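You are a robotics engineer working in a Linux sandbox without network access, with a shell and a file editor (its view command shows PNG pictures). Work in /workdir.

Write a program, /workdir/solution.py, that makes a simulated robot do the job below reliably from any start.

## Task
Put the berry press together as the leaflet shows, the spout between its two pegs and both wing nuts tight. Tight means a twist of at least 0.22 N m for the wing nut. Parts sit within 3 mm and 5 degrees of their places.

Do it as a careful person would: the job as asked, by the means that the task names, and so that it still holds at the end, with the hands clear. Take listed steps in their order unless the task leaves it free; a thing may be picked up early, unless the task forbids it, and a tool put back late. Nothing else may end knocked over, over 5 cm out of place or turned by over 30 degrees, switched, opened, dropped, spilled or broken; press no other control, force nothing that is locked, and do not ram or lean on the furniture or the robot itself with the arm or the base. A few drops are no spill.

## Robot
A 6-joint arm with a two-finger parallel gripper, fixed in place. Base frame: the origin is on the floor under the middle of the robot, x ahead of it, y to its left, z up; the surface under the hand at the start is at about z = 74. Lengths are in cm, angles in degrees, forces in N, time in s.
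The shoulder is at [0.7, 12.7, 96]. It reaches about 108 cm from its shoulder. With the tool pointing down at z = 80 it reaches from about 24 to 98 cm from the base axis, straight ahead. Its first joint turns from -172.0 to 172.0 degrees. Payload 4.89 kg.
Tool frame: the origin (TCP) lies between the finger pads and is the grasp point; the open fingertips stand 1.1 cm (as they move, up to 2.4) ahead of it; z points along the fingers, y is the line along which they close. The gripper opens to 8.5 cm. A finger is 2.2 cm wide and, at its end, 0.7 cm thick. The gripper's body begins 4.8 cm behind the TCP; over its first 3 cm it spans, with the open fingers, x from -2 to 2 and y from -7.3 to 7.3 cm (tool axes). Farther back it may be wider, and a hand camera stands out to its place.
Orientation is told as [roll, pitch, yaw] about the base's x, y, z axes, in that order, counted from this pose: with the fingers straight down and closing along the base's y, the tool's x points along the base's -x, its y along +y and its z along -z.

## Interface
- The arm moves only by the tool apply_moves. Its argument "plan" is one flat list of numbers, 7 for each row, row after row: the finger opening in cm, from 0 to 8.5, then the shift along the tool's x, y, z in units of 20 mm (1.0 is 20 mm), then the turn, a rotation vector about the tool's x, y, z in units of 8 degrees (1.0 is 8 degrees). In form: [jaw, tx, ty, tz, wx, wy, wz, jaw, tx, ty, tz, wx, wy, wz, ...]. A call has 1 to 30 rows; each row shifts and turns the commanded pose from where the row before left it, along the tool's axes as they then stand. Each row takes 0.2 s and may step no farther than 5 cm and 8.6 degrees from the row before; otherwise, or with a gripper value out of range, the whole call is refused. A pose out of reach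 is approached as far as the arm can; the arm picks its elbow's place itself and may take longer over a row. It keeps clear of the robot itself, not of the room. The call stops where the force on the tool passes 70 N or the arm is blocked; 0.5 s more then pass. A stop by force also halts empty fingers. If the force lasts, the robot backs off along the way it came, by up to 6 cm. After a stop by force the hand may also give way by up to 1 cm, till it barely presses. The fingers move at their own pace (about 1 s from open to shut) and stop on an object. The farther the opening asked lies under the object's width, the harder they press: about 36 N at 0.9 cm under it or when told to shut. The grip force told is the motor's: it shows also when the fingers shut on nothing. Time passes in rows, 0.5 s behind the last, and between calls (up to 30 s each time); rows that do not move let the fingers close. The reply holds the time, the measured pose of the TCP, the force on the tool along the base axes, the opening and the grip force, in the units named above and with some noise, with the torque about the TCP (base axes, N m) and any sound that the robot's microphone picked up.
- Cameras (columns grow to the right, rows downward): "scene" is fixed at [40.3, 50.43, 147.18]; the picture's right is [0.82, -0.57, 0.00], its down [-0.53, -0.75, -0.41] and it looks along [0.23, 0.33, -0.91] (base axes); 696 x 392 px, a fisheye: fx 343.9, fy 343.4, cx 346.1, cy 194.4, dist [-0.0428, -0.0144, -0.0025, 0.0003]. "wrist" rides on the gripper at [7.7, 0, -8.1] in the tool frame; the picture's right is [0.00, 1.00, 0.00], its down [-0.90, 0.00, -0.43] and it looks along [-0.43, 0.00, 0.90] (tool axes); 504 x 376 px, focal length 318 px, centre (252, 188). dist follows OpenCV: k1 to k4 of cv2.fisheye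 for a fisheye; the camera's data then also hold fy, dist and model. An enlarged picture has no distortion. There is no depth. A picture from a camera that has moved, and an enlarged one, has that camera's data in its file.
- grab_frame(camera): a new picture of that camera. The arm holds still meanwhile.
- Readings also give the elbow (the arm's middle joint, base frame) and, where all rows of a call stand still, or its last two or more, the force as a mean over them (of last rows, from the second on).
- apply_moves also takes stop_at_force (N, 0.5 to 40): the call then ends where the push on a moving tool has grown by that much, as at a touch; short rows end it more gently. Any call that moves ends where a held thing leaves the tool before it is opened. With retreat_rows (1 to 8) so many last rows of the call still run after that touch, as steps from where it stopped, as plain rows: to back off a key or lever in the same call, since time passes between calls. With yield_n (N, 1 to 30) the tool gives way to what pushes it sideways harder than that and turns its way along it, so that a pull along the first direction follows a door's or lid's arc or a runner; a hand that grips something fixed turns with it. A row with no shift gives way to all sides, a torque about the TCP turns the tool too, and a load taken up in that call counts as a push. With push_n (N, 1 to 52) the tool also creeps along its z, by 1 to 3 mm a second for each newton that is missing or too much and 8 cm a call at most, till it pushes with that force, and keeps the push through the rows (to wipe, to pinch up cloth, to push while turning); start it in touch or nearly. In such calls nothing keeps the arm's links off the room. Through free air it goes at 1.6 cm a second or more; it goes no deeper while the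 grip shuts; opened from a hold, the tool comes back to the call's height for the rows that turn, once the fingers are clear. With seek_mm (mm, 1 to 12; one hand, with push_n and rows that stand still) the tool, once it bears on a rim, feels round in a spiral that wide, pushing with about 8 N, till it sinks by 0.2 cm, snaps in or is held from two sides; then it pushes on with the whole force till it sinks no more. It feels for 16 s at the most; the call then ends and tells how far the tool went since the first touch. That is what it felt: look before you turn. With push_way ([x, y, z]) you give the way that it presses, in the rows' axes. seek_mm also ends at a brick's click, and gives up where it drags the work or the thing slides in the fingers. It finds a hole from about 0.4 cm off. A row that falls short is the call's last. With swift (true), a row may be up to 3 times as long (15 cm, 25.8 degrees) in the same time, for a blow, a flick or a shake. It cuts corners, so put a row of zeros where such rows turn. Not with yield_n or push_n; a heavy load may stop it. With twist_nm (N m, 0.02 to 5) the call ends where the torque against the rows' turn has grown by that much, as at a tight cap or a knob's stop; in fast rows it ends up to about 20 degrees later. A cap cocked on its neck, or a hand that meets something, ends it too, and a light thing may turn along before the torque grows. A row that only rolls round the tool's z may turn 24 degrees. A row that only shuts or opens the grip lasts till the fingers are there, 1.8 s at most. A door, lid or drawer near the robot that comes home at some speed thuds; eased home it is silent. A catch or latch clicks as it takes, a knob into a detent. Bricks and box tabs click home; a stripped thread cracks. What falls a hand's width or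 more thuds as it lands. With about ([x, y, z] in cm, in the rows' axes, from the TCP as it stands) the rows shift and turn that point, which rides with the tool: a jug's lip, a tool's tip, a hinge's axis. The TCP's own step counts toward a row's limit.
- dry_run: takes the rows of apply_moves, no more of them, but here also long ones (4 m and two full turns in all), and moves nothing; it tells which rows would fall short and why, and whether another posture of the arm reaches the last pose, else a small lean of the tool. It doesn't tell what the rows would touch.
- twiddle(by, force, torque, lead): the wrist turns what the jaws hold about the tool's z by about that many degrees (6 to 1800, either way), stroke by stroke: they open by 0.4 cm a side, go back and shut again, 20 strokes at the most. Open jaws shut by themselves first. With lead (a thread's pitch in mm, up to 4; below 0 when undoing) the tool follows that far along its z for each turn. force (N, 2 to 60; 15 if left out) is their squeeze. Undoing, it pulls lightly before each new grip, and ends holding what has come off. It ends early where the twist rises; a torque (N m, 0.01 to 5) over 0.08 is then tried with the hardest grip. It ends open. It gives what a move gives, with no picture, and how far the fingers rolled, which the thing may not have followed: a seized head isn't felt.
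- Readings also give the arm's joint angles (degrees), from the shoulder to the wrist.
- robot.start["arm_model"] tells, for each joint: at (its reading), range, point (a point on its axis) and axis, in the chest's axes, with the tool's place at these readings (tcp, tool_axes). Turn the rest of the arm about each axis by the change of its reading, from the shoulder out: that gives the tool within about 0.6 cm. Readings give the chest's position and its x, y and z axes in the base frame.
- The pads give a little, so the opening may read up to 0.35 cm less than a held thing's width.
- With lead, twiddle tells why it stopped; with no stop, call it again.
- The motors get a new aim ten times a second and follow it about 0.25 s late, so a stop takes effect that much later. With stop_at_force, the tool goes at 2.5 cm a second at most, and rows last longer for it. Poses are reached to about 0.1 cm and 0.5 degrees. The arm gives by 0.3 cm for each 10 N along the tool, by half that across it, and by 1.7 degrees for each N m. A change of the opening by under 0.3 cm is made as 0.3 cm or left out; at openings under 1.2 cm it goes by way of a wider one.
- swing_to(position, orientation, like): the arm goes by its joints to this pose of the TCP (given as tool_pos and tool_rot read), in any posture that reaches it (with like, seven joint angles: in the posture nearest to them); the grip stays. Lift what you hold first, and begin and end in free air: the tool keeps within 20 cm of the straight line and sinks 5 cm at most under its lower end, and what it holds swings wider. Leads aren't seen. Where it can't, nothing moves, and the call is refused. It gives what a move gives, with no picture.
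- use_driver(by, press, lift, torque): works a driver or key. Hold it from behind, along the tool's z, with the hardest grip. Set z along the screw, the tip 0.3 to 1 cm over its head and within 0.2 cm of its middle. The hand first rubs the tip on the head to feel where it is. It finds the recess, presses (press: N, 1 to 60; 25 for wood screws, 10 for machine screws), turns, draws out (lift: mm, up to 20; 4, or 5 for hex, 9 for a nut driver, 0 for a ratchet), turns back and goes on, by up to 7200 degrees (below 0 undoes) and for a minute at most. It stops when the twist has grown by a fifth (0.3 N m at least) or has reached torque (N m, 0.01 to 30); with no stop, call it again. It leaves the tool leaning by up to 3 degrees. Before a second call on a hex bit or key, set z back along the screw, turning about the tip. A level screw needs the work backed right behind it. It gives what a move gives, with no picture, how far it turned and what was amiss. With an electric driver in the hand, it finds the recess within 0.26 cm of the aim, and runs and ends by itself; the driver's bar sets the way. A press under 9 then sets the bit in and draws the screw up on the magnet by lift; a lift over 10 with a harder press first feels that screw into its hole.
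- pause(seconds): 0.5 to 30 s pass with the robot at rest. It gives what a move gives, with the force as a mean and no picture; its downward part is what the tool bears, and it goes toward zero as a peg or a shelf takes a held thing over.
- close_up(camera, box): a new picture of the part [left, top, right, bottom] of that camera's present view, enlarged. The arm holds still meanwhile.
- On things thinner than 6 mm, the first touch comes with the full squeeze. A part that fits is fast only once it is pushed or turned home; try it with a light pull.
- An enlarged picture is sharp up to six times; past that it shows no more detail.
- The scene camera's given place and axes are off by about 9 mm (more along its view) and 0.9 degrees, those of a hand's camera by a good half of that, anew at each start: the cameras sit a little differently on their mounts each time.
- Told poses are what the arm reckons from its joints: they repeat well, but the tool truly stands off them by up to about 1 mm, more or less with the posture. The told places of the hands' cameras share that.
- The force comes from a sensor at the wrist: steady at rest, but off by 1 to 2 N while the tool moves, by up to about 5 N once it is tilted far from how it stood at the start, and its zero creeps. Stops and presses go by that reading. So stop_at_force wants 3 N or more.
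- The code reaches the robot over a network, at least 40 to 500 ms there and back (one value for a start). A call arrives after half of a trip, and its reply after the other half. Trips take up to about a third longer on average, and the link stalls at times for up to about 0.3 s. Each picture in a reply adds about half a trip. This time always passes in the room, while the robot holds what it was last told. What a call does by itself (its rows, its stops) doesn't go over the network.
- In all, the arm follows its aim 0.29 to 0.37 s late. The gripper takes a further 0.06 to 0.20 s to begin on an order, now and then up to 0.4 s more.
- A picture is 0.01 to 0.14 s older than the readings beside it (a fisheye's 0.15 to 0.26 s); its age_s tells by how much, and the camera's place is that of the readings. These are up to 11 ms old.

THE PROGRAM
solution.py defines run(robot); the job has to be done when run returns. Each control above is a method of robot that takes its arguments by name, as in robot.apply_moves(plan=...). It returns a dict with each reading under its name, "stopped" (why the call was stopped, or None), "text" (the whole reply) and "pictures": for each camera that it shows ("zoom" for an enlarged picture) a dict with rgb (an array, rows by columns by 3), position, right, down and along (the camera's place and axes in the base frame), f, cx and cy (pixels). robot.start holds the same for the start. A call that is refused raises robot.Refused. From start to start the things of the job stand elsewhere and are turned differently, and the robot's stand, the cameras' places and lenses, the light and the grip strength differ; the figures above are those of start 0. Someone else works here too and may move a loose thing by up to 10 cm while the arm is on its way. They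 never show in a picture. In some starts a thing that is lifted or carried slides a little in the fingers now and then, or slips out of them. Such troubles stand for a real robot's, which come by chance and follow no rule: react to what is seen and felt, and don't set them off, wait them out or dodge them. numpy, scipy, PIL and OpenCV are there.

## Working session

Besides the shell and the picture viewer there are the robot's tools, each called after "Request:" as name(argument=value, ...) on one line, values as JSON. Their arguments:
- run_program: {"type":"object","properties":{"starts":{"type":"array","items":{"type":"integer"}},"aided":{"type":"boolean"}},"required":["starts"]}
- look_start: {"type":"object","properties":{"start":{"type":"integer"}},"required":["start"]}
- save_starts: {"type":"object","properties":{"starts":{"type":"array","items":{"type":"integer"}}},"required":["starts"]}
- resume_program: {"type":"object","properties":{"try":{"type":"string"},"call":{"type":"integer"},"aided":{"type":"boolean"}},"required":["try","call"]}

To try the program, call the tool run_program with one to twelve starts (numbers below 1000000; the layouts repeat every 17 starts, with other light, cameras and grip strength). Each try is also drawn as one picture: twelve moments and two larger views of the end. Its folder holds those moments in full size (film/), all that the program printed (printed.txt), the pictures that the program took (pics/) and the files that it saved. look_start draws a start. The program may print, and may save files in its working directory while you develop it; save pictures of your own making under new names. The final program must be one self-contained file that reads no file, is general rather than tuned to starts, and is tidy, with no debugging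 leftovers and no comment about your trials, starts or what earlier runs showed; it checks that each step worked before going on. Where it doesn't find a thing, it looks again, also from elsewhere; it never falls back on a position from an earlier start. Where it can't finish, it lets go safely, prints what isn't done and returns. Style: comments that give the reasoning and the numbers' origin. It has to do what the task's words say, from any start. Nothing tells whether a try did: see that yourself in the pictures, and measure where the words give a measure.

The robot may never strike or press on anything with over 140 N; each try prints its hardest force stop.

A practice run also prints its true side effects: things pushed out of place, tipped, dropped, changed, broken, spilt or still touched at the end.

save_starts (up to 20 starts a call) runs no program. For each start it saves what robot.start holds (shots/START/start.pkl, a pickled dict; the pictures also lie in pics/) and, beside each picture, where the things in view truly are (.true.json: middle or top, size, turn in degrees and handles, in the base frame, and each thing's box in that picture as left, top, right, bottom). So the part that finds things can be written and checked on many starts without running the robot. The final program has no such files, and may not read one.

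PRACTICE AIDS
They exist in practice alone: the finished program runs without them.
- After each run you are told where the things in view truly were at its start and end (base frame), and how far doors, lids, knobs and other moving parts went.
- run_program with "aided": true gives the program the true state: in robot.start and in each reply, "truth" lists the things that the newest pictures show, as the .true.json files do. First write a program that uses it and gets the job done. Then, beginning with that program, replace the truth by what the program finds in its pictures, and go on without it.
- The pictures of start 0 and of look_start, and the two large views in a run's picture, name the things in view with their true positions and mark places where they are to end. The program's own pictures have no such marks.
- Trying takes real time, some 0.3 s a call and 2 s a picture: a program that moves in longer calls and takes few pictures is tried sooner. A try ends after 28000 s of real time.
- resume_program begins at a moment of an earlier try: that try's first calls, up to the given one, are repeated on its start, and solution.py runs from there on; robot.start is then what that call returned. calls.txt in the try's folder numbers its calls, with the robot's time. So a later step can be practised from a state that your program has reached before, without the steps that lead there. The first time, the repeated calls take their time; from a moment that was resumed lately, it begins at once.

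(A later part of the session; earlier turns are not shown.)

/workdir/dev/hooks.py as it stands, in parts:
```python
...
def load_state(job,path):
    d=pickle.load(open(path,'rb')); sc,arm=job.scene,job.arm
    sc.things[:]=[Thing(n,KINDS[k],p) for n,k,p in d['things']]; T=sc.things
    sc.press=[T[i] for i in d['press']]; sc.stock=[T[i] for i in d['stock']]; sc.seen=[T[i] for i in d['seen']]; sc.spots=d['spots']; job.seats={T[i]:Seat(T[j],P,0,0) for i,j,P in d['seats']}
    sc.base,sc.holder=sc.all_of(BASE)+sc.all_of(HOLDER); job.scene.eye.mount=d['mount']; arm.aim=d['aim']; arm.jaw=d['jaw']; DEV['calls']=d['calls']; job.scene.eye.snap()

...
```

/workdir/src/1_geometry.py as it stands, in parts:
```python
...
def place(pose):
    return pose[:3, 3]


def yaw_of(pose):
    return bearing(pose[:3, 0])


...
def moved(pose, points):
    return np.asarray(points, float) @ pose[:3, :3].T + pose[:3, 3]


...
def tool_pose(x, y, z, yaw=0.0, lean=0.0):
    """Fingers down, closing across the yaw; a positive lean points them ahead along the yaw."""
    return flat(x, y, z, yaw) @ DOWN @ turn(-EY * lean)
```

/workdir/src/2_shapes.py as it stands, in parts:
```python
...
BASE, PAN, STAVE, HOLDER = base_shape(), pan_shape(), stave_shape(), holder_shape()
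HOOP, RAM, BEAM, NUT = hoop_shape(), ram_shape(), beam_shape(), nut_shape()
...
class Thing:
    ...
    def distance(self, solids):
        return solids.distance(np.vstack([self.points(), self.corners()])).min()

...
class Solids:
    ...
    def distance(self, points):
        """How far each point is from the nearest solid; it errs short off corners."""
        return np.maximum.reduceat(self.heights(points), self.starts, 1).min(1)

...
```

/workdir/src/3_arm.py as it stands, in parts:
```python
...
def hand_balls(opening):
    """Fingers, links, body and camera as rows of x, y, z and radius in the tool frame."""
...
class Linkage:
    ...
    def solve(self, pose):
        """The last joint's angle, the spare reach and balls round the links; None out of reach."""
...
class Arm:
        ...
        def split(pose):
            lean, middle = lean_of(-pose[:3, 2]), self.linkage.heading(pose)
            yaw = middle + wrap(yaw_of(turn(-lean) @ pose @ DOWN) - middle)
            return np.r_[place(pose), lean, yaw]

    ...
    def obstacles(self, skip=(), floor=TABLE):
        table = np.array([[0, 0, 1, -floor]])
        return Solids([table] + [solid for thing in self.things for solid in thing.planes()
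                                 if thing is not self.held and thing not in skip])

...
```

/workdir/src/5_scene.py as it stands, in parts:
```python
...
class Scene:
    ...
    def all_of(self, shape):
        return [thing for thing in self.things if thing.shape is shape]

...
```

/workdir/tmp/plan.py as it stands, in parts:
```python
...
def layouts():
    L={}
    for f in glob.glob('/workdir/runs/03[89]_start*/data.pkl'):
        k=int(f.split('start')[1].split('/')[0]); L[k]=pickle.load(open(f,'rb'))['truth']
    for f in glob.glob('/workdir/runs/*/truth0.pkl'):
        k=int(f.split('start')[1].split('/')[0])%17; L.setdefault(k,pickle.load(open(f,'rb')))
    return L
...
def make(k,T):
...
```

Request:
run_program(starts=[49,48,46,4,12,14,15,34], aided=true)

```text
start 49: the program ran to its end; ended at 1734 s after 1038 calls; force stops 0; side effects: none; picture: runs/079_start49/film.png
truly, at the start (base frame, cm): juice pan middle [70.5, 18.1, 75.4], turned -45.0 degrees; press stave middle [15.4, 41.3, 80.3], turned 55.0 degrees; press stave middle [19.5, 38.4, 80.3], turned 55.0 degrees; press stave middle [23.7, 35.6, 80.3], turned 55.0 degrees; press stave middle [27.8, 32.7, 80.3], turned 55.0 degrees; press stave middle [19.3, 46.8, 80.3], turned 55.0 degrees; press stave middle [23.4, 44.0, 80.3], turned 55.0 degrees; press stave middle [27.5, 41.2, 80.3], turned 55.0 degrees; press stave middle [31.6, 38.3, 80.3], turned 55.0 degrees; basket hoop middle [48.6, 60.5, 75.1], turned -45.0 degrees; press ram middle [27.9, 69.4, 80.0], turned -76.0 degrees; press beam middle [75.8, 6.2, 75.1], turned 45.0 degrees; wing nut middle [78.7, -0.9, 75.2], turned 54.0 degrees; wing nut middle [87.0, 3.8, 75.2], turned -154.0 degrees;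 berry press base middle [51.6, 32.5, 84.8], turned -45.0 degrees
truly, at the end (base frame, cm): juice pan middle [50.4, 31.3, 78.0], turned -45.0 degrees; press stave middle [47.6, 28.5, 82.5], turned 136.0 degrees; press stave middle [45.9, 32.5, 82.5], turned 91.0 degrees; press stave middle [57.3, 32.6, 82.5], turned -89.0 degrees; press stave middle [47.6, 36.7, 82.5], turned -134.0 degrees; press stave middle [51.6, 26.9, 82.5], turned 1.0 degrees; press stave middle [51.6, 38.2, 82.5], turned -179.0 degrees; press stave middle [55.6, 36.6, 82.5], turned -43.0 degrees; press stave middle [55.7, 28.5, 82.5], turned -133.0 degrees; basket hoop middle [51.5, 32.5, 87.2], turned -44.0 degrees; press ram middle [51.6, 32.5, 84.8], turned -121.0 degrees; press beam middle [51.7, 32.6, 91.9], turned -45.0 degrees; wing nut middle [59.0, 25.2, 94.1], turned 159.0 degrees; wing nut middle [44.3, 39.9, 94.2], turned -111.0 degrees; berry press base middle [51.6, 32.5, 84.8], turned -45.0 degrees; leaflet middle [84.3, 44.6, 87.3], turned -42.0 degrees

start 48: the program ran to its end; ended at 2101 s after 1062 calls; force stops 0; side effects: none; picture: runs/079_start48/film.png
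truly, at the start (base frame, cm): juice pan middle [95.8, 27.5, 75.4], turned -43.0 degrees; press stave middle [36.8, 51.5, 80.3], turned 60.0 degrees; press stave middle [41.1, 49.0, 80.3], turned 60.0 degrees; press stave middle [45.5, 46.5, 80.3], turned 60.0 degrees; press stave middle [49.8, 44.1, 80.3], turned 60.0 degrees; press stave middle [40.2, 57.4, 80.3], turned 60.0 degrees; press stave middle [44.5, 54.9, 80.3], turned 60.0 degrees; press stave middle [48.9, 52.4, 80.3], turned 60.0 degrees; press stave middle [53.2, 50.0, 80.3], turned 60.0 degrees; basket hoop middle [61.6, 62.8, 75.1], turned 153.0 degrees; press ram middle [45.7, 76.7, 80.0], turned -116.0 degrees; press beam middle [98.1, 11.2, 75.1], turned 47.0 degrees; wing nut middle [81.4, -12.2, 75.2], turned 131.0 degrees; wing nut middle [108.5, 5.1, 75.2], turned -55.0 degrees
truly, at the end (base frame, cm): juice pan middle [67.8, 34.8, 78.0], turned -44.0 degrees; press stave middle [65.1, 32.0, 82.5], turned 135.0 degrees; press stave middle [63.4, 36.0, 82.5], turned 91.0 degrees; press stave middle [74.8, 36.2, 82.5], turned 91.0 degrees; press stave middle [65.0, 40.1, 82.5], turned -135.0 degrees; press stave middle [69.2, 30.4, 82.5], turned -1.0 degrees; press stave middle [69.1, 41.8, 82.5], turned 0.0 degrees; press stave middle [73.1, 40.2, 82.5], turned 135.0 degrees; press stave middle [73.2, 32.2, 82.5], turned 45.0 degrees; basket hoop middle [69.1, 36.2, 87.2], turned 89.0 degrees; press ram middle [69.2, 36.1, 84.8], turned -159.0 degrees; press beam middle [69.3, 36.0, 91.9], turned -45.0 degrees; wing nut middle [61.9, 43.4, 94.2], turned -161.0 degrees; wing nut middle [76.6, 28.7, 94.2], turned -16.0 degrees; berry press base middle [69.3, 36.1, 84.8], turned -45.0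 degrees

start 46: the program ran to its end; ended at 836 s after 491 calls; force stops 0; side effects: none; picture: runs/079_start46/film.png
truly, at the start (base frame, cm): juice pan middle [79.0, -38.5, 75.4], turned -93.0 degrees; press stave middle [57.8, 23.0, 80.3], turned -30.0 degrees; press stave middle [55.3, 18.7, 80.3], turned -30.0 degrees; press stave middle [52.8, 14.3, 80.3], turned -30.0 degrees; press stave middle [50.4, 10.0, 80.3], turned -30.0 degrees; press stave middle [63.7, 19.7, 80.3], turned -30.0 degrees; press stave middle [61.2, 15.3, 80.3], turned -30.0 degrees; press stave middle [58.8, 11.0, 80.3], turned -30.0 degrees; press stave middle [56.3, 6.6, 80.3], turned -30.0 degrees; basket hoop middle [81.4, 14.3, 75.1], turned 21.0 degrees; press ram middle [81.7, 33.3, 80.0], turned -5.0 degrees; press beam middle [67.7, -51.4, 75.1], turned -2.0 degrees; wing nut middle [43.9, -54.4, 75.2], turned -75.0 degrees
truly, at the end (base frame, cm): juice pan middle [62.7, -13.5, 78.0], turned -90.0 degrees; press stave middle [58.8, -13.5, 82.5], turned 90.0 degrees; press stave middle [60.5, -9.4, 82.5], turned -135.0 degrees; press stave middle [68.6, -17.5, 82.5], turned -135.0 degrees; press stave middle [64.5, -7.9, 82.5], turned -180.0 degrees; press stave middle [60.6, -17.6, 82.5], turned 135.0 degrees; press stave middle [68.4, -9.6, 82.5], turned 136.0 degrees; press stave middle [70.1, -13.5, 82.5], turned -90.0 degrees; press stave middle [64.5, -19.3, 82.5], turned -180.0 degrees; basket hoop middle [64.2, -13.7, 87.6], turned -44.0 degrees; press ram middle [81.7, 33.3, 80.0], turned -5.0 degrees; press beam middle [67.7, -51.4, 75.1], turned -2.0 degrees; wing nut middle [43.9, -54.4, 75.2], turned -75.0 degrees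; berry press base middle [64.5, -13.5, 84.8], turned -90.0 degrees; leaflet middle [101.9, -17.9, 87.3], turned -92.0 degrees

start 4: the program ran to its end; ended at 1797 s after 1017 calls; force stops 0; side effects: none; picture: runs/079_start4/film.png
truly, at the start (base frame, cm): juice pan middle [52.6, -61.3, 75.4], turned -92.0 degrees; press stave middle [58.5, -6.5, 80.3], turned -2.0 degrees; press stave middle [58.3, -11.5, 80.3], turned -2.0 degrees; press stave middle [58.2, -16.5, 80.3], turned -2.0 degrees; press stave middle [58.0, -21.5, 80.3], turned -2.0 degrees; press stave middle [65.3, -6.7, 80.3], turned -2.0 degrees; press stave middle [65.1, -11.7, 80.3], turned -2.0 degrees; press stave middle [65.0, -16.7, 80.3], turned -2.0 degrees; press stave middle [64.8, -21.7, 80.3], turned -2.0 degrees; basket hoop middle [88.5, -13.4, 75.1], turned 96.0 degrees; press ram middle [46.8, 7.0, 80.0], turned -147.0 degrees; press beam middle [50.5, -77.0, 75.1], turned -7.0 degrees; wing nut middle [33.1, -71.4, 75.2], turned 19.0 degrees; wing nut middle [49.0, -87.3, 75.2], turned 154.0 degrees
truly, at the end (base frame, cm): juice pan middle [57.5, -38.4, 78.0], turned -90.0 degrees; press stave middle [53.6, -38.4, 82.5], turned 90.0 degrees; press stave middle [55.2, -34.5, 82.5], turned 45.0 degrees; press stave middle [63.3, -42.5, 82.5], turned -135.0 degrees; press stave middle [59.3, -32.7, 82.5], turned 180.0 degrees; press stave middle [55.2, -42.4, 82.5], turned -47.0 degrees; press stave middle [63.3, -34.4, 82.5], turned -45.0 degrees; press stave middle [65.0, -38.5, 82.5], turned -90.0 degrees; press stave middle [59.3, -44.2, 82.5], turned 0.0 degrees; basket hoop middle [59.4, -38.4, 87.2], turned 0.0 degrees; press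 ram middle [59.4, -38.4, 84.8], turned 122.0 degrees; press beam middle [59.5, -38.6, 91.9], turned 90.0 degrees; wing nut middle [59.5, -48.9, 94.2], turned 14.0 degrees; wing nut middle [59.5, -28.1, 94.1], turned 124.0 degrees; berry press base middle [59.5, -38.5, 84.8], turned -90.0 degrees; leaflet middle [88.2, -48.7, 87.3], turned -103.0 degrees

start 12: the program ran to its end; ended at 2792 s after 1556 calls; force stops 0; side effects: none; picture: runs/079_start12/film.png
truly, at the start (base frame, cm): juice pan middle [78.9, -38.5, 75.4], turned -93.0 degrees; press stave middle [57.8, 23.0, 80.3], turned -30.0 degrees; press stave middle [55.3, 18.6, 80.3], turned -30.0 degrees; press stave middle [52.9, 14.3, 80.3], turned -30.0 degrees; press stave middle [50.4, 10.0, 80.3], turned -30.0 degrees; press stave middle [63.7, 19.6, 80.3], turned -30.0 degrees; press stave middle [61.2, 15.3, 80.3], turned -30.0 degrees; press stave middle [58.8, 10.9, 80.3], turned -30.0 degrees; press stave middle [56.3, 6.6, 80.3], turned -30.0 degrees; basket hoop middle [81.4, 14.3, 75.1], turned 21.0 degrees; press ram middle [81.7, 33.2, 80.0], turned -5.0 degrees; press beam middle [67.7, -51.4, 75.1], turned -2.0 degrees; stave holder middle [57.0, 14.8, 75.4], turned -120.0 degrees; berry press base middle [64.5, -13.5, 84.8], turned -90.0 degrees
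truly, at the end (base frame, cm): juice pan middle [62.5, -13.5, 78.0], turned -90.0 degrees; press stave middle [58.6, -13.5, 82.5], turned 91.0 degrees; press stave middle [60.2, -9.5, 82.5], turned -134.0 degrees; press stave middle [68.4, -17.5, 82.5], turned -134.0 degrees; press stave middle [64.3, -7.8, 82.5], turned -178.0 degrees; press stave middle [60.3, -17.6, 82.5], turned 136.0 degrees; press stave middle [68.3, -9.5, 82.5], turned 136.0 degrees; press stave middle [70.0, -13.5, 82.5], turned -89.0 degrees; press stave middle [64.3, -19.2, 82.5], turned -179.0 degrees; basket hoop middle [64.3, -13.5, 87.1], turned -44.0 degrees; press ram middle [64.3, -13.4, 84.8], turned -97.0 degrees; press beam middle [64.4, -13.4, 91.9], turned 90.0 degrees; wing nut middle [64.5, -3.1, 94.2], turned -161.0 degrees; wing nut middle [64.5, -23.9, 94.2], turned 115.0 degrees; berry press base middle [64.5, -13.5, 84.8], turned -90.0 degrees

start 14: the program ran to its end; ended at 1953 s after 1065 calls; force stops 0; side effects: none; picture: runs/079_start14/film.png
truly, at the start (base frame, cm): juice pan middle [95.8, 27.5, 75.4], turned -43.0 degrees; press stave middle [36.8, 51.5, 80.3], turned 60.0 degrees; press stave middle [41.1, 49.0, 80.3], turned 60.0 degrees; press stave middle [45.5, 46.5, 80.3], turned 60.0 degrees; press stave middle [49.8, 44.1, 80.3], turned 60.0 degrees; press stave middle [40.2, 57.4, 80.3], turned 60.0 degrees; press stave middle [44.5, 54.9, 80.3], turned 60.0 degrees; press stave middle [48.9, 52.4, 80.3], turned 60.0 degrees; press stave middle [53.2, 50.0, 80.3], turned 60.0 degrees; basket hoop middle [61.6, 62.8, 75.1], turned 153.0 degrees; press ram middle [45.7, 76.7, 80.0], turned -116.0 degrees; press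 beam middle [98.1, 11.2, 75.1], turned 47.0 degrees; wing nut middle [108.5, 5.1, 75.2], turned -55.0 degrees; berry press base middle [69.3, 36.1, 84.8], turned -45.0 degrees
truly, at the end (base frame, cm): juice pan middle [67.8, 34.7, 78.0], turned -45.0 degrees; press stave middle [65.2, 32.0, 82.5], turned 135.0 degrees; press stave middle [63.4, 36.0, 82.5], turned 90.0 degrees; press stave middle [74.8, 36.0, 82.5], turned -90.0 degrees; press stave middle [65.1, 40.0, 82.5], turned 45.0 degrees; press stave middle [69.1, 30.3, 82.5], turned 0.0 degrees; press stave middle [69.1, 41.7, 82.5], turned 180.0 degrees; press stave middle [73.1, 40.0, 82.5], turned -45.0 degrees; press stave middle [73.1, 31.9, 82.5], turned 44.0 degrees; basket hoop middle [69.2, 36.1, 87.1], turned 90.0 degrees; press ram middle [69.1, 36.0, 84.8], turned -160.0 degrees; press beam middle [69.3, 36.1, 91.9], turned -45.0 degrees; wing nut middle [61.9, 43.4, 94.1], turned -174.0 degrees; wing nut middle [76.6, 28.7, 94.2], turned 4.0 degrees; berry press base middle [69.3, 36.1, 84.8], turned -45.0 degrees

start 15: the program ran to its end; ended at 1663 s after 950 calls; force stops 0; side effects: none; picture: runs/079_start15/film.png
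truly, at the start (base frame, cm): juice pan middle [70.5, 18.1, 75.4], turned -45.0 degrees; press stave middle [15.4, 41.3, 80.3], turned 55.0 degrees; press stave middle [19.6, 38.4, 80.3], turned 55.0 degrees; press stave middle [23.7, 35.6, 80.3], turned 55.0 degrees; press stave middle [27.8, 32.7, 80.3], turned 55.0 degrees; press stave middle [19.3, 46.8, 80.3], turned 55.0 degrees; press stave middle [23.4, 44.0, 80.3], turned 55.0 degrees; press stave middle [27.5, 41.1, 80.3], turned 55.0 degrees; press stave middle [31.6, 38.3, 80.3], turned 55.0 degrees; basket hoop middle [48.7, 60.5, 75.1], turned -45.0 degrees; press ram middle [27.9, 69.4, 80.0], turned -76.0 degrees; press beam middle [75.8, 6.2, 75.1], turned 45.0 degrees; wing nut middle [78.7, -0.9, 75.2], turned 54.0 degrees; berry press base middle [51.6, 32.5, 84.8], turned -45.0 degrees; leaflet middle [84.3, 44.6, 87.3], turned -42.0 degrees; stave holder middle [23.5, 39.8, 75.4], turned -35.0 degrees
truly, at the end (base frame, cm): juice pan middle [50.2, 31.2, 78.0], turned -45.0 degrees; press stave middle [47.5, 28.5, 82.5], turned 134.0 degrees; press stave middle [45.8, 32.5, 82.5], turned 89.0 degrees; press stave middle [57.2, 32.4, 82.5], turned -91.0 degrees; press stave middle [51.5, 26.8, 82.5], turned -1.0 degrees; press stave middle [51.6, 38.1, 82.5], turned 179.0 degrees; press stave middle [55.5, 36.5, 82.5], turned -46.0 degrees; press stave middle [55.5, 28.4, 82.5], turned -137.0 degrees; basket hoop middle [51.6, 32.6, 87.2], turned 44.0 degrees; press ram middle [51.6, 32.5, 84.8], turned -122.0 degrees; press beam middle [51.7, 32.5, 91.9], turned -45.0 degrees; wing nut middle [44.3, 39.9, 94.2], turned -37.0 degrees; wing nut middle [59.0, 25.2, 94.2], turned 65.0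 degrees; berry press base middle [51.6, 32.5, 84.8], turned -45.0 degrees; leaflet middle [84.3, 44.6, 87.3], turned -42.0 degrees

start 34: the program ran to its end; ended at 1622 s after 938 calls; force stops 0; side effects: none; picture: runs/079_start34/film.png
truly, at the start (base frame, cm): juice pan middle [73.4, 20.1, 75.4], turned -43.0 degrees; press stave middle [22.8, 50.7, 80.3], turned 36.0 degrees; press stave middle [25.8, 46.7, 80.3], turned 36.0 degrees; press stave middle [28.8, 42.7, 80.3], turned 36.0 degrees; press stave middle [31.7, 38.6, 80.3], turned 36.0 degrees; press stave middle [28.3, 54.8, 80.3], turned 36.0 degrees; press stave middle [31.3, 50.7, 80.3], turned 36.0 degrees; press stave middle [34.2, 46.7, 80.3], turned 36.0 degrees; press stave middle [37.2, 42.7, 80.3], turned 36.0 degrees; basket hoop middle [52.4, 67.5, 75.1], turned -126.0 degrees; press ram middle [42.1, 84.0, 80.0], turned 45.0 degrees; press beam middle [92.5, 17.3, 75.1], turned 43.0 degrees; wing nut middle [64.5, -2.7, 75.2], turned 135.0 degrees; wing nut middle [90.7, 5.1, 75.2], turned 18.0 degrees; stave holder middle [30.0, 46.7, 75.4], turned -54.0 degrees; berry press base middle [58.7, 39.6, 84.8], turned -45.0 degrees
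truly, at the end (base frame, cm): juice pan middle [57.3, 38.4, 78.0], turned -45.0 degrees; press stave middle [54.6, 35.7, 82.5], turned 135.0 degrees; press stave middle [52.9, 39.7, 82.5], turned 91.0 degrees; press stave middle [64.2, 39.7, 82.5], turned -89.0 degrees; press stave middle [58.6, 34.0, 82.5], turned 0.0 degrees; press stave middle [58.6, 45.3, 82.5], turned -180.0 degrees; press stave middle [62.6, 43.6, 82.5], turned -44.0 degrees; press stave middle [62.6, 35.6, 82.5], turned -135.0 degrees; basket hoop middle [58.6, 39.6, 87.2], turned -135.0 degrees; press ram middle [58.6, 39.6, 84.8], turned 0.0 degrees; press beam middle [58.6, 39.7, 91.9], turned -45.0 degrees; wing nut middle [51.3, 47.0, 94.1], turned 87.0 degrees; wing nut middle [66.0, 32.3, 94.3], turned 161.0 degrees; berry press base middle [58.7, 39.6, 84.8], turned -45.0 degrees; leaflet middle [84.8, 52.8, 87.3], turned -40.0 degrees
```

```bash
cd /workdir; tail -32 runs/079_start46/dev.txt | cut -c1-200; for s in 49 48 46 4 12 14 15 34; do echo "== $s"; grep -E "Setback|GAUGE|stopped .* short|STEP 10" runs/079_start$s/dev.txt | cut -c1-110; done
```

```text
[478 818s v111]   fit156 base 0.82 by [-0.01 -0.03  0.01] [ 0.  0. -0.] err(-0.02,-0.12,-0.04 w-0.0 t0.0/0)
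[478 818s v111] inspect
[487 831s v114]   fit157 base 0.85 by [ 0.02  0.02 -0.01] [-0.  0.  0.] err(-0.01,-0.10,-0.05 w-0.0 t0.0/0)
[487 831s v114] TRUE hoop(0.10,-0.29,0.50 w1 t5) pan(-0.10,0.01,0.03 w0 t0) s0(-0.00,0.01,0.0 t0) s135(-0.11,0.07,0.0 t3) s180(0.00,-0.01,0.0 t1) s225(0.09,-0.15,0.0 t0) s270(-0.01,-0.10,0.0 t0) s315(
[487 831s v114]   fit158 pan 0.89 by [ 0.    0.01 -0.02] [ 0.  -0.1  0. ] err(0.01,-0.12,0.07 w0.3 t0.3/0)
[487 831s v114]   COLOUR pan 3 0.98
[487 831s v114]   fit159 hoop 0.83 by [ 0.    0.   -0.02] [ 0.1 -0.   0. ] err(0.01,-0.13,0.05 w-0.4 t4.4/5)
[487 831s v114]   COLOUR hoop 3 0.98
[487 831s v114]   fit160 stave 0.79 by [-0. -0. -0.] [-0. -0.  0.] err(-0.02,-0.04,0.02 w0.3 t0.3/0)
[487 831s v114]   COLOUR stave 3 0.69
[487 831s v114]   fit161 stave 0.88 by [-0.  0.  0.] [-0.  0.  0.] err(-0.05,-0.04,0.03 w0.2 t0.5/1)
[487 831s v114]   COLOUR stave 3 0.61
[487 831s v114]   fit162 stave 0.89 by [ 0.  0. -0.] [-0.  0. -0.] err(0.05,-0.09,0.04 w0.1 t0.9/1)
[487 831s v114]   COLOUR stave 3 0.89
[487 831s v114]   fit163 stave 0.81 by [ 0.  0. -0.] [-0.1  0.   0. ] err(-0.01,-0.15,0.04 w0.4 t0.4/0)
[487 831s v114]   COLOUR stave 3 0.80
[487 831s v114]   fit164 stave 0.75 by [ 0.01 -0.   -0.  ] [ 0.1 -0.  -0. ] err(-0.01,-0.03,0.03 w-0.6 t1.7/3)
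[487 831s v114]   COLOUR stave 3 0.96
[487 831s v114]   fit165 stave 0.74 by [0. 0. 0.] [-0.1  0.  -0. ] err(-0.04,-0.17,0.03 w0.2 t0.3/0)
[487 831s v114]   COLOUR stave 3 0.67
[487 831s v114]   fit166 stave 0.83 by [-0.01  0.   -0.  ] [-0. -0. -0.] err(-0.06,-0.08,0.02 w0.2 t0.1/0)
[487 831s v114]   COLOUR stave 3 0.74
[487 831s v114]   fit167 stave 0.75 by [ 0. -0.  0.] [-0.  0.  0.] err(0.00,-0.08,0.02 w0.2 t0.2/0)
[487 831s v114]   COLOUR stave 3 0.41
[487 831s v114] press_down 88.34405371463404
Setback: there is no room for the hand.
[487 831s v114] ==== STEP 12 g
[487 831s v114] recover
[489 831s v114] AROUND [('hoop', 64.2, -13.7, 87.6, -44.0, 5), ('pan', 62.7, -13.5, 78.0, -90.0, 0), ('stave', 64.5, -19.3, 82.5, -180.0, 0), ('stave', 64.5, -7.9, 82.5, -180.0, 1), ('stave', 68.4, -9
Not done: put the hoop on, put the ram in, put the beam on, run the wing nuts on, tighten the wing nuts, see that every part is in its place.
[489 831s v114] TRUE hoop(0.10,-0.29,0.50 w1 t5) pan(-0.10,0.01,0.03 w0 t0) s0(-0.00,0.01,0.0 t0) s135(-0.11,0.07,0.0 t3) s180(0.00,-0.01,0.0 t1) s225(0.09,-0.15,0.0 t0) s270(-0.01,-0.10,0.0 t0) s315(
cpu 64s
== 49
[367 529s v59] ==== STEP 10 count_staves
Setback: the beam slipped out of the fingers.
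Setback: the wing nut slipped out of the fingers.
== 48
Setback: the pan slipped out of the fingers.
Setback: the pan slipped out of the fingers.
Setback: the stave slipped out of the fingers.
[330 678s v77]   GAUGE seen 0.52 felt 0.21
[411 825s v91]   GAUGE seen 0.29 felt 0.37
[423 844s v94] ==== STEP 10 count_staves
Setback: the ram is not where it was.
== 46
[296 535s v59] ==== STEP 10 count_staves
Setback: there is no room for the hand.
Setback: there is no room for the hand.
Setback: there is no room for the hand.
Setback: there is no room for the hand.
Setback: there is no room for the hand.
Setback: there is no room for the hand.
Setback: there is no room for the hand.
Setback: there is no room for the hand.
== 4
[141 256s v34]   GAUGE seen 0.34 felt 0.28
[196 354s v46]   GAUGE seen 1.40 felt 1.19
[312 547s v65] ==== STEP 10 count_staves
Setback: a stave is 0.38 cm and 0 degrees off.
Setback: a stave is 0.41 cm and 1 degrees off.
Setback: a stave is 0.41 cm and 1 degrees off.
Setback: a stave is 0.39 cm and 1 degrees off.
Setback: a stave is 0.39 cm and 1 degrees off.
Setback: a stave is 0.39 cm and 1 degrees off.
Setback: a stave is 0.40 cm and 1 degrees off.
Setback: a stave is 0.41 cm and 1 degrees off.
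== 12
[124 228s v32]   GAUGE seen 1.08 felt 0.83
[312 588s v63] ==== STEP 10 count_staves
Setback: the hoop does not settle on the staves.
Setback: the beam slipped out of the fingers.
Setback: the wing nut slipped out of the fingers.
Setback: a stave is 0.36 cm and 0 degrees off.
Setback: a stave is 0.35 cm and 0 degrees off.
Setback: a stave is 0.35 cm and 0 degrees off.
Setback: a stave is 0.36 cm and 0 degrees off.
Setback: a stave is 0.35 cm and 0 degrees off.
Setback: a stave is 0.37 cm and 0 degrees off.
Setback: a stave is 0.36 cm and 0 degrees off.
Setback: a stave is 0.35 cm and 0 degrees off.
== 14
Setback: there is no room for the hand.
[333 607s v72]   GAUGE seen 0.70 felt 0.59
[370 666s v79] ==== STEP 10 count_staves
Setback: the beam is not where it was.
== 15
[380 588s v59] ==== STEP 10 count_staves
Setback: the fingers met something over the hoop.
== 34
[287 510s v59] ==== STEP 10 count_staves
```

```bash
cd /workdir; awk '/STEP 11/{f=1} f' runs/079_start46/dev.txt | grep -vE "COLOUR|fit.* stave" | head -24 | cut -c1-150; echo; grep -B12 -A6 "no room" runs/079_start14/dev.txt | cut -c1-150; cat hs.sh; ./hs.sh 079_start12 | cut -c1-900
```

```text
[306 550s v62] ==== STEP 11 fit_hoop
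[306 550s v62] locate hoop
[310 556s v64]   fit65 hoop 0.87 by [-0.38 -0.02  0.  ] [  0.    0.  -14.6] err(0.02,-0.11,0.05 w0.4 t0.0/0)
[310 556s v64] take hoop
[314 563s v65]   fit66 hoop 0.65 by [0.01 0.03 0.  ] [0.  0.  0.1] err(0.03,-0.08,0.05 w0.5 t0.0/0)
[322 576s v65]   grip (1.3, 9, 0) cost 0.0 at [87.1 16.5 81.7]
[322 576s v65] put 1
[322 576s v65] aim_at 1
[327 586s v67]   fit67 hoop 0.78 by [ 0.02  0.01 -0.62] [ 0.9 -0.5  0.4] err(-0.05,-0.07,0.20 w0.6 t1.2/4)
[327 586s v67]   fit68 hoop 0.72 by [0.04 0.01 0.04] [-0.1  0.  -0.3] err(-0.05,-0.07,0.25 w0.3 t1.0/4)
[327 586s v67]   fit69 pan 0.89 by [0.02 0.   0.01] [0. 0. 0.] err(0.03,-0.10,0.11 w0.3 t0.1/0)
[330 588s v69]   fit70 hoop 0.80 by [ 0.   -0.01 -0.  ] [ 0.1 -0.   0. ] err(-0.01,-0.09,0.09 w0.6 t0.3/3)
[330 588s v69]   fit71 hoop 0.80 by [0.01 0.   0.  ] [-0.   0.1 -0. ] err(-0.01,-0.09,0.09 w0.6 t0.3/3)
[330 588s v69]   fit72 pan 0.89 by [-0.   -0.03  0.01] [ 0.  0. -0.] err(0.03,-0.13,0.12 w0.3 t0.1/0)
[330 588s v69]   load [-0.2, 0.3, -1.7] 23.1 1.33
[335 593s v69]    > stopped in row 11: FORCE [68.8, -17.91, 90.33] [0.3, 0.2, 1.5] -0.02 1.33
[335 596s v69]   SHORT hoop -0.21
[337 600s v69] inspect
[347 617s v72]   fit73 base 0.83 by [-0.01  0.01 -0.04] [ 0. -0. -0.] err(-0.01,-0.11,-0.02 w-0.0 t0.0/0)
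[347 617s v72] TRUE hoop(0.09,-0.29,0.47 w1 t5) pan(-0.11,0.01,0.00 w0 t0) s0(-0.01,0.01,0.0 t0) s135(-0.10,0.07,0.0 t3) s180(0.01,-0.01,0.0 t1) s225(
[347 617s v72]   fit74 pan 0.87 by [-0.01 -0.01 -0.01] [-0.2 -0.1 -0. ] err(0.01,-0.12,0.07 w0.2 t0.3/0)
[347 617s v72]   fit75 hoop 0.84 by [-0.27 -0.22  0.43] [ 4.4 -0.   0.2] err(0.01,-0.13,0.05 w-0.4 t4.4/5)
[347 617s v72] press_down 88.33690741214592
Setback: there is no room for the hand.

[122 216s v31]   COLOUR stave 1 0.82
[122 216s v31]   placed? stave True [-0.03  0.03 -0.  ] 0.6
[122 216s v31] ==== STEP 3 fit_stave 180
[122 216s v31] take stave
[126 223s v32]   fit21 stave 0.92 by [-0.06 -0.08  0.  ] [0. 0. 0.] err(0.09,-0.09,0.00 w0.2 t0.0/0)
[133 235s v32]   grip (3.8, 9, 15) cost 0.8 at [49.7 44.2 89.1]
[133 235s v32] put 1
[133 235s v32] aim_at 1
[138 250s v34]   fit22 stave 0.82 by [-0.01  0.02 -0.27] [ 0.3 -0.1 -0. ] err(-0.01,0.10,0.01 w0.2 t0.3/0)
[138 250s v34]   fit23 stave 0.82 by [ 0.19 -0.02  0.1 ] [-0.2  0.8 -0. ] err(0.06,-0.02,0.12 w0.2 t0.6/0)
[138 250s v34]   fit24 pan 0.85 by [0.02 0.04 0.  ] [ 0.  -0.   0.2] err(0.09,0.02,0.08 w0.3 t0.2/0)
[138 250s v34]   load [0.2, 0.4, -0.4] 40.8 3.81
Setback: there is no room for the hand.
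[138 250s v34] recover
[138 250s v34] park
[138 250s v34] put 0
[138 250s v34] aim_at 0
[142 256s v36]   fit25 stave 0.89 by [-0.    0.01  0.04] [-0.1 -0.1  0. ] err(0.02,0.08,0.05 w0.2 t0.1/0)
[142 256s v36]   fit26 stave 0.88 by [-0.01 -0.   -0.  ] [ 0. -0. -0.] err(0.02,0.08,0.04 w0.2 t0.1/0)
#!/bin/bash
for d in "$@"; do echo -n "$d: "; awk '/STEP 10 /,/STEP 11 /' /workdir/runs/$d/dev.txt | grep -oE "TRUE.*hoop\([^)]*\)|press_down|spread|Setback.*|CRASH.*|force \[[^]]*\]" | sed -E 's/TRUE.*hoop//; s/press_down/P/; s/spread/S/' | tr '\n' ' '; echo; done
079_start12: 
```

```bash
cd /workdir; sed -i 's/STEP 10 /STEP 11 /; s/,\/STEP 11 /,\/STEP 12 /' hs.sh; cat tmp/smoke.py; sed -n '/^class Shape/,/^def rectangle/p' src/2_shapes.py | head -130; ./hs.sh 079_start12
```

```text
import os; os.makedirs('/workdir/tmp/sm',exist_ok=True); os.chdir('/workdir/tmp/sm')
exec(open('/workdir/tmp/plan.py').read().split("if __name__")[0]); L=layouts(); exec(open('/workdir/dev/hooks.py').read())
job=make(9,L[9]); DEV['first']=1; DEV['truth']=L[9]; job.arm.robot.grab_frame=lambda camera:{'truth':L[9]}; job.scene.discover=job.review; job.run(); job.hand.recover(); load_state(job,'state5.pkl'); builtins.print('smoke ok',len(open('dev.txt').read()))
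class Shape:
    """A part as convex solids (for collisions and hidden lines) and as points on its edges.

    An edge point is a row of: place, direction, the normals of the two faces that meet there,
    the radius by which the edge is rounded, and whether it shows when both faces are seen.
    A point with no faces lies on the axis of a rod and stands for one side of its outline.
    """

    def __init__(self):
        self.solids, self.corners, self.edges = [], [], np.zeros((0, 14))

    def solid(self, outline, low, high, pose=np.eye(4)):
        outline = np.array(outline, float)
        sides = unit(np.roll(outline, -1, 0) - outline)
        normals = np.vstack([np.c_[sides[:, 1], -sides[:, 0], 0 * sides[:, 0]], UP, -UP])
        offsets = np.r_[(normals[:-2, :2] * outline).sum(1), high, -low]
        self.solids.append(np.c_[normals, -offsets] @ inv(pose))
        self.corners.append(moved(pose, [(*p, z) for z in (low, high) for p in outline]))

    def line(self, a, b, face1, face2, radius=0.0, crease=False, spacing=0.7):
        a, b = np.array(a, float), np.array(b, float)
        count = max(2, round(norm(b - a) / spacing))
        rows = [[*(a + (b - a) * (k + 1) / (count + 1)), *unit(b - a), *face1, *face2, radius,
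                 crease] for k in range(count)]
        self.edges = np.vstack([self.edges, rows])

    def circle(self, x, y, z, radius, up=1, out=1, crease=False, count=32):
        rows = [[*([x, y, z] + radius * e), *np.cross(UP, e), *(e * out), *(UP * up), 0, crease]
                for e in map(along, np.arange(count) * 360 / count)]
        self.edges = np.vstack([self.edges, rows])

    def rod(self, x, y, low, high, radius, spacing=1.0):
        for side in (1, -1):
            self.line([x, y, low], [x, y, high], 0 * UP, 0 * UP, side * radius, spacing=spacing)

    def octagon(self, z, apothem, up=1, out=1, crease=False, half=None):
        half = half or apothem * np.tan(np.pi / 8)
        for e in map(along, range(0, 360, 45)):
            middle, side = e * apothem + UP * z, np.cross(UP, e) * half
            self.line(middle - side, middle + side, e * out, UP * up, 0, crease)

    def box(self, middle, half, radius=0.0, crease=False, spacing=(0.8, 0.8, 0.8)):
        self.solid(rectangle(*half[:2], *middle[:2]), middle[2] - half[2], middle[2] + half[2])
        for i, s, t in product(range(3), (1, -1), (1, -1)):
            way, face1, face2 = np.roll(np.eye(3), -i, 0) * [[1], [s], [t]]
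            centre, reach = middle + (face1 + face2) * half, way * (half[i] - radius)
            self.line(centre - reach, centre + reach, face1, face2, radius, crease, spacing[i])


def base_shape():
    shape = Shape()
    shape.box([0, 0, PLATE_TOP / 2], [12.5, 9.5, PLATE_TOP / 2], 0.3)
    shape.edges = shape.edges[shape.edges[:, 2] > 0]     # its shadow blurs the plate's foot
    for x in (ROD_X, -ROD_X):
        shape.solid(polygon(8, 0.46, x), PLATE_TOP, ROD_TOP)
        shape.rod(x, 0, 4, 15.5, 0.5)
        shape.rod(x, 0, 16.5, ROD_TOP - 0.2, 0.5, spacing=0.6)
        shape.circle(x, 0, 3.43, 1.1, crease=True, count=14)
        shape.circle(x, 0, ROD_TOP, 0.4, crease=True, count=10)
    for x, y in PEGS:
        shape.solid(polygon(6, 0.36, x, y), PLATE_TOP, 4.1)
        shape.rod(x, y, PLATE_TOP, 3.7, 0.4, spacing=0.3)
    return shape


def pan_shape():
    """The spout points along -y; the pockets lie between the two octagons."""
    shape = Shape()
    shape.solid(polygon(24, 8.1), 0, 2.2)
    shape.solid(rectangle(1.2, 1.9, 0, -10), 0, 1.35)
    shape.circle(0, 0, 2.85, 8.22, crease=True, count=72)
    shape.circle(0, 0, 2.85, 7.85, out=-1, crease=True, count=72)
    shape.octagon(2.62, 6.7)
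    shape.octagon(2.24, 4.95, crease=True, half=1.8)
    for half, z, up, out in ((1.2, 1.35, UP, 1), (1.2, 0, -UP, 1), (0.9, 1.35, UP, -1)):
        end = np.array([0, -10.7 - half, z])  # dense, since only the spout tells the pan's turn
        shape.line(end - half * EX, end + half * EX, -EY * out, up, 0, z > 0, spacing=0.17)
        for side in (EX, -EX):
            shape.line(end + half * side, [0, -8.4, z] + half * side, side * out, up, 0, z > 0,
                       spacing=0.17)
    return shape


def stave_shape():
    shape = Shape()
    shape.box([0, 0, STAVE_LENGTH / 2], [1.9, 0.5, STAVE_LENGTH / 2], 0.15, True, (0.2, 0.1, 0.5))
    long_edges = np.abs(shape.edges[:, 5]) > 0.5
    shape.edges[long_edges, 13] = 0           # the light differs too little from side to side
    return shape


def holder_shape():
    shape = Shape()
    shape.box([0, 0, 0.4], [9.5, 6.0, 0.4])
    shape.solid(rectangle(8.8, 5.8), 0.8, 2.8)
    return shape


def hoop_shape():
    shape = Shape()
    for yaw in range(0, 360, 45):
        wall = [(5.35, -2.216), (6.65, -2.755), (6.65, 2.755), (5.35, 2.216)]
        shape.solid(wall, 2.0, 2.3, turn(UP * yaw))
        shape.solid(rectangle(0.2, 2.6, 6.45), 0, 2.0, turn(UP * yaw))
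    shape.octagon(2.3, 6.65)
    shape.octagon(0, 6.65, up=-1)
    shape.octagon(2.3, 5.35, out=-1)
    shape.octagon(2.0, 5.35, up=-1, out=-1)
    return shape


def ram_shape():
    shape = Shape()
    shape.solid(polygon(24, 4.88), 0, 1.83)
    shape.solid(polygon(16, 1.57), 1.83, RAM_HEIGHT)
    shape.circle(0, 0, 1.83, 4.92, count=48)
    shape.circle(0, 0, 0, 4.92, up=-1, count=48)
    shape.circle(0, 0, RAM_HEIGHT, 1.6, crease=True, count=24)
    shape.rod(0, 0, 2.2, RAM_HEIGHT, 1.6, spacing=0.5)
    return shape


def beam_shape():
    shape = Shape()
    shape.box([0, 0, BEAM_HEIGHT / 2], [12.4, 1.8, BEAM_HEIGHT / 2], 0.1, spacing=(0.9, 0.25, 0.4))
    for x in (ROD_X, -ROD_X):
        shape.circle(x, 0, BEAM_HEIGHT, 0.57, out=-1, crease=True, count=20)
    return shape


079_start12: (0.50,-0.58,0.78 w1 t5) P S (0.11,-0.29,0.10 w1 t0) S (0.02,-0.18,0.11 w2 t0) S (0.01,-0.29,0.12 w1 t0) S (-0.09,-0.28,0.11 w1 t0) P S (0.02,-0.19,0.11 w2 t0) S Setback: the hoop does not settle on the staves. (0.01,-0.10,0.11 w1 t0) S (-0.08,-0.08,0.11 w1 t0) S (-0.09,-0.08,0.11 w1 t0) S (-0.10,-0.09,0.12 w1 t0) S (0.00,-0.09,0.12 w1 t0) 
```

```bash
cd /workdir; cat > tmp/t_r.py <<'EOF'
import os; os.makedirs('/workdir/tmp/sm',exist_ok=True); os.chdir('/workdir/tmp/sm')
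exec(open('/workdir/tmp/plan.py').read().split("if __name__")[0]); L=layouts(); exec(open('/workdir/dev/hooks.py').read())
P=builtins.print
job=make(12,L[12]); load_state(job,'/workdir/runs/079_start46/state11.pkl'); sc=job.scene; arm=job.arm
for t in sc.things:
    if t.shape is not STAVE: P(t.name,place(t.pose),yaw_of(t.pose))
skip=sc.all_of(STAVE)+sc.all_of(HOOP)
for yaw in range(0,360,30):
    pose=tool_pose(64.2,-7.9,88.3-1.5+2.46,yaw); sol=arm.linkage.solve(pose); hb=hand_balls(0)
    balls=np.vstack([sol[2],np.c_[moved(pose,hb[:,:3]),hb[:,3]]]); d=arm.obstacles(skip).distance(balls[:,:3])-balls[:,3]; k=d.argmin()
    P(yaw,round(sol[0]),round(d[k],2),balls[k],hb[k-len(sol[2])] if k>=len(sol[2]) else 'link')
EOF
python3 tmp/t_r.py; grep -n "class Solids" -A32 src/1_geometry.py src/2_shapes.py | cut -d- -f3- | head -40
```

```text
base [ 64.5 -13.6  74. ] -90.02787218806866
pan [ 64.5 -13.6  76.7] -89.75791445300943
stave holder [57.  14.7 74. ] 60.453102921429384
hoop [81.4 14.2 74. ] 21.26051325222829
ram [81.7 33.2 74. ] -0.0040611943785427125
beam [ 67.7 -51.5  74. ] 178.387209177432
wing nut [ 68.8 -62.7  74. ] -80.88291567614105
wing nut [ 43.9 -54.5  74. ] 105.56927184632343
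leaflet [ 92.7 -17.6  74. ] -91.97262091969617
0 -21 -1.44 [64.2 -3.6 96.3  2.1] [ 0.   4.3 -7.   2.1]
30 -51 -0.12 [62.1 -4.2 96.3  2.1] [ 0.   4.3 -7.   2.1]
60 -81 -0.06 [64.2 -7.9 99.8  4.3] [  0.    0.  -10.5   4.3]
90 -111 -0.06 [64.2 -7.9 99.8  4.3] [  0.    0.  -10.5   4.3]
120 -141 -0.06 [64.2 -7.9 99.8  4.3] [  0.    0.  -10.5   4.3]
150 -171 -0.55 [66.4 -4.2 96.3  2.1] [ 0.  -4.3 -7.   2.1]
180 159 -1.44 [64.2 -3.6 96.3  2.1] [ 0.  -4.3 -7.   2.1]
210 129 -0.12 [62.1 -4.2 96.3  2.1] [ 0.  -4.3 -7.   2.1]
240 99 -0.06 [64.2 -7.9 99.8  4.3] [  0.    0.  -10.5   4.3]
270 69 -0.06 [64.2 -7.9 99.8  4.3] [  0.    0.  -10.5   4.3]
300 39 -0.06 [64.2 -7.9 99.8  4.3] [  0.    0.  -10.5   4.3]
330 9 -0.55 [66.4 -4.2 96.3  2.1] [ 0.   4.3 -7.   2.1]
src/2_shapes.py:235:class Solids:
    """Many convex solids in one array, for quick tests of distance and of sight."""

    def __init__(self, solids):
        self.planes = np.vstack(solids)
        self.starts = np.cumsum([0] + [len(solid) for solid in solids[:-1]])

    def heights(self, points):
        return points @ self.planes[:, :3].T + self.planes[:, 3]

    def distance(self, points):
        """How far each point is from the nearest solid; it errs short off corners."""
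        return np.maximum.reduceat(self.heights(points), self.starts, 1).min(1)

    def hide(self, points, eye, shrink):
        """Which points the solids, made smaller by shrink, hide from the eye."""
        here, there = self.heights(points) + shrink, self.heights(eye) + shrink
        crossing = here / np.where(np.abs(here - there) < 1e-9, 1e-9, here - there)
        enter = np.where(here > 0, np.where(there > 0, 2, crossing), 0)
        leave = np.where((here <= 0) & (there > 0), crossing, 1)
        return (np.maximum.reduceat(enter, self.starts, 1)
                < np.minimum.reduceat(leave, self.starts, 1)).any(1)
```

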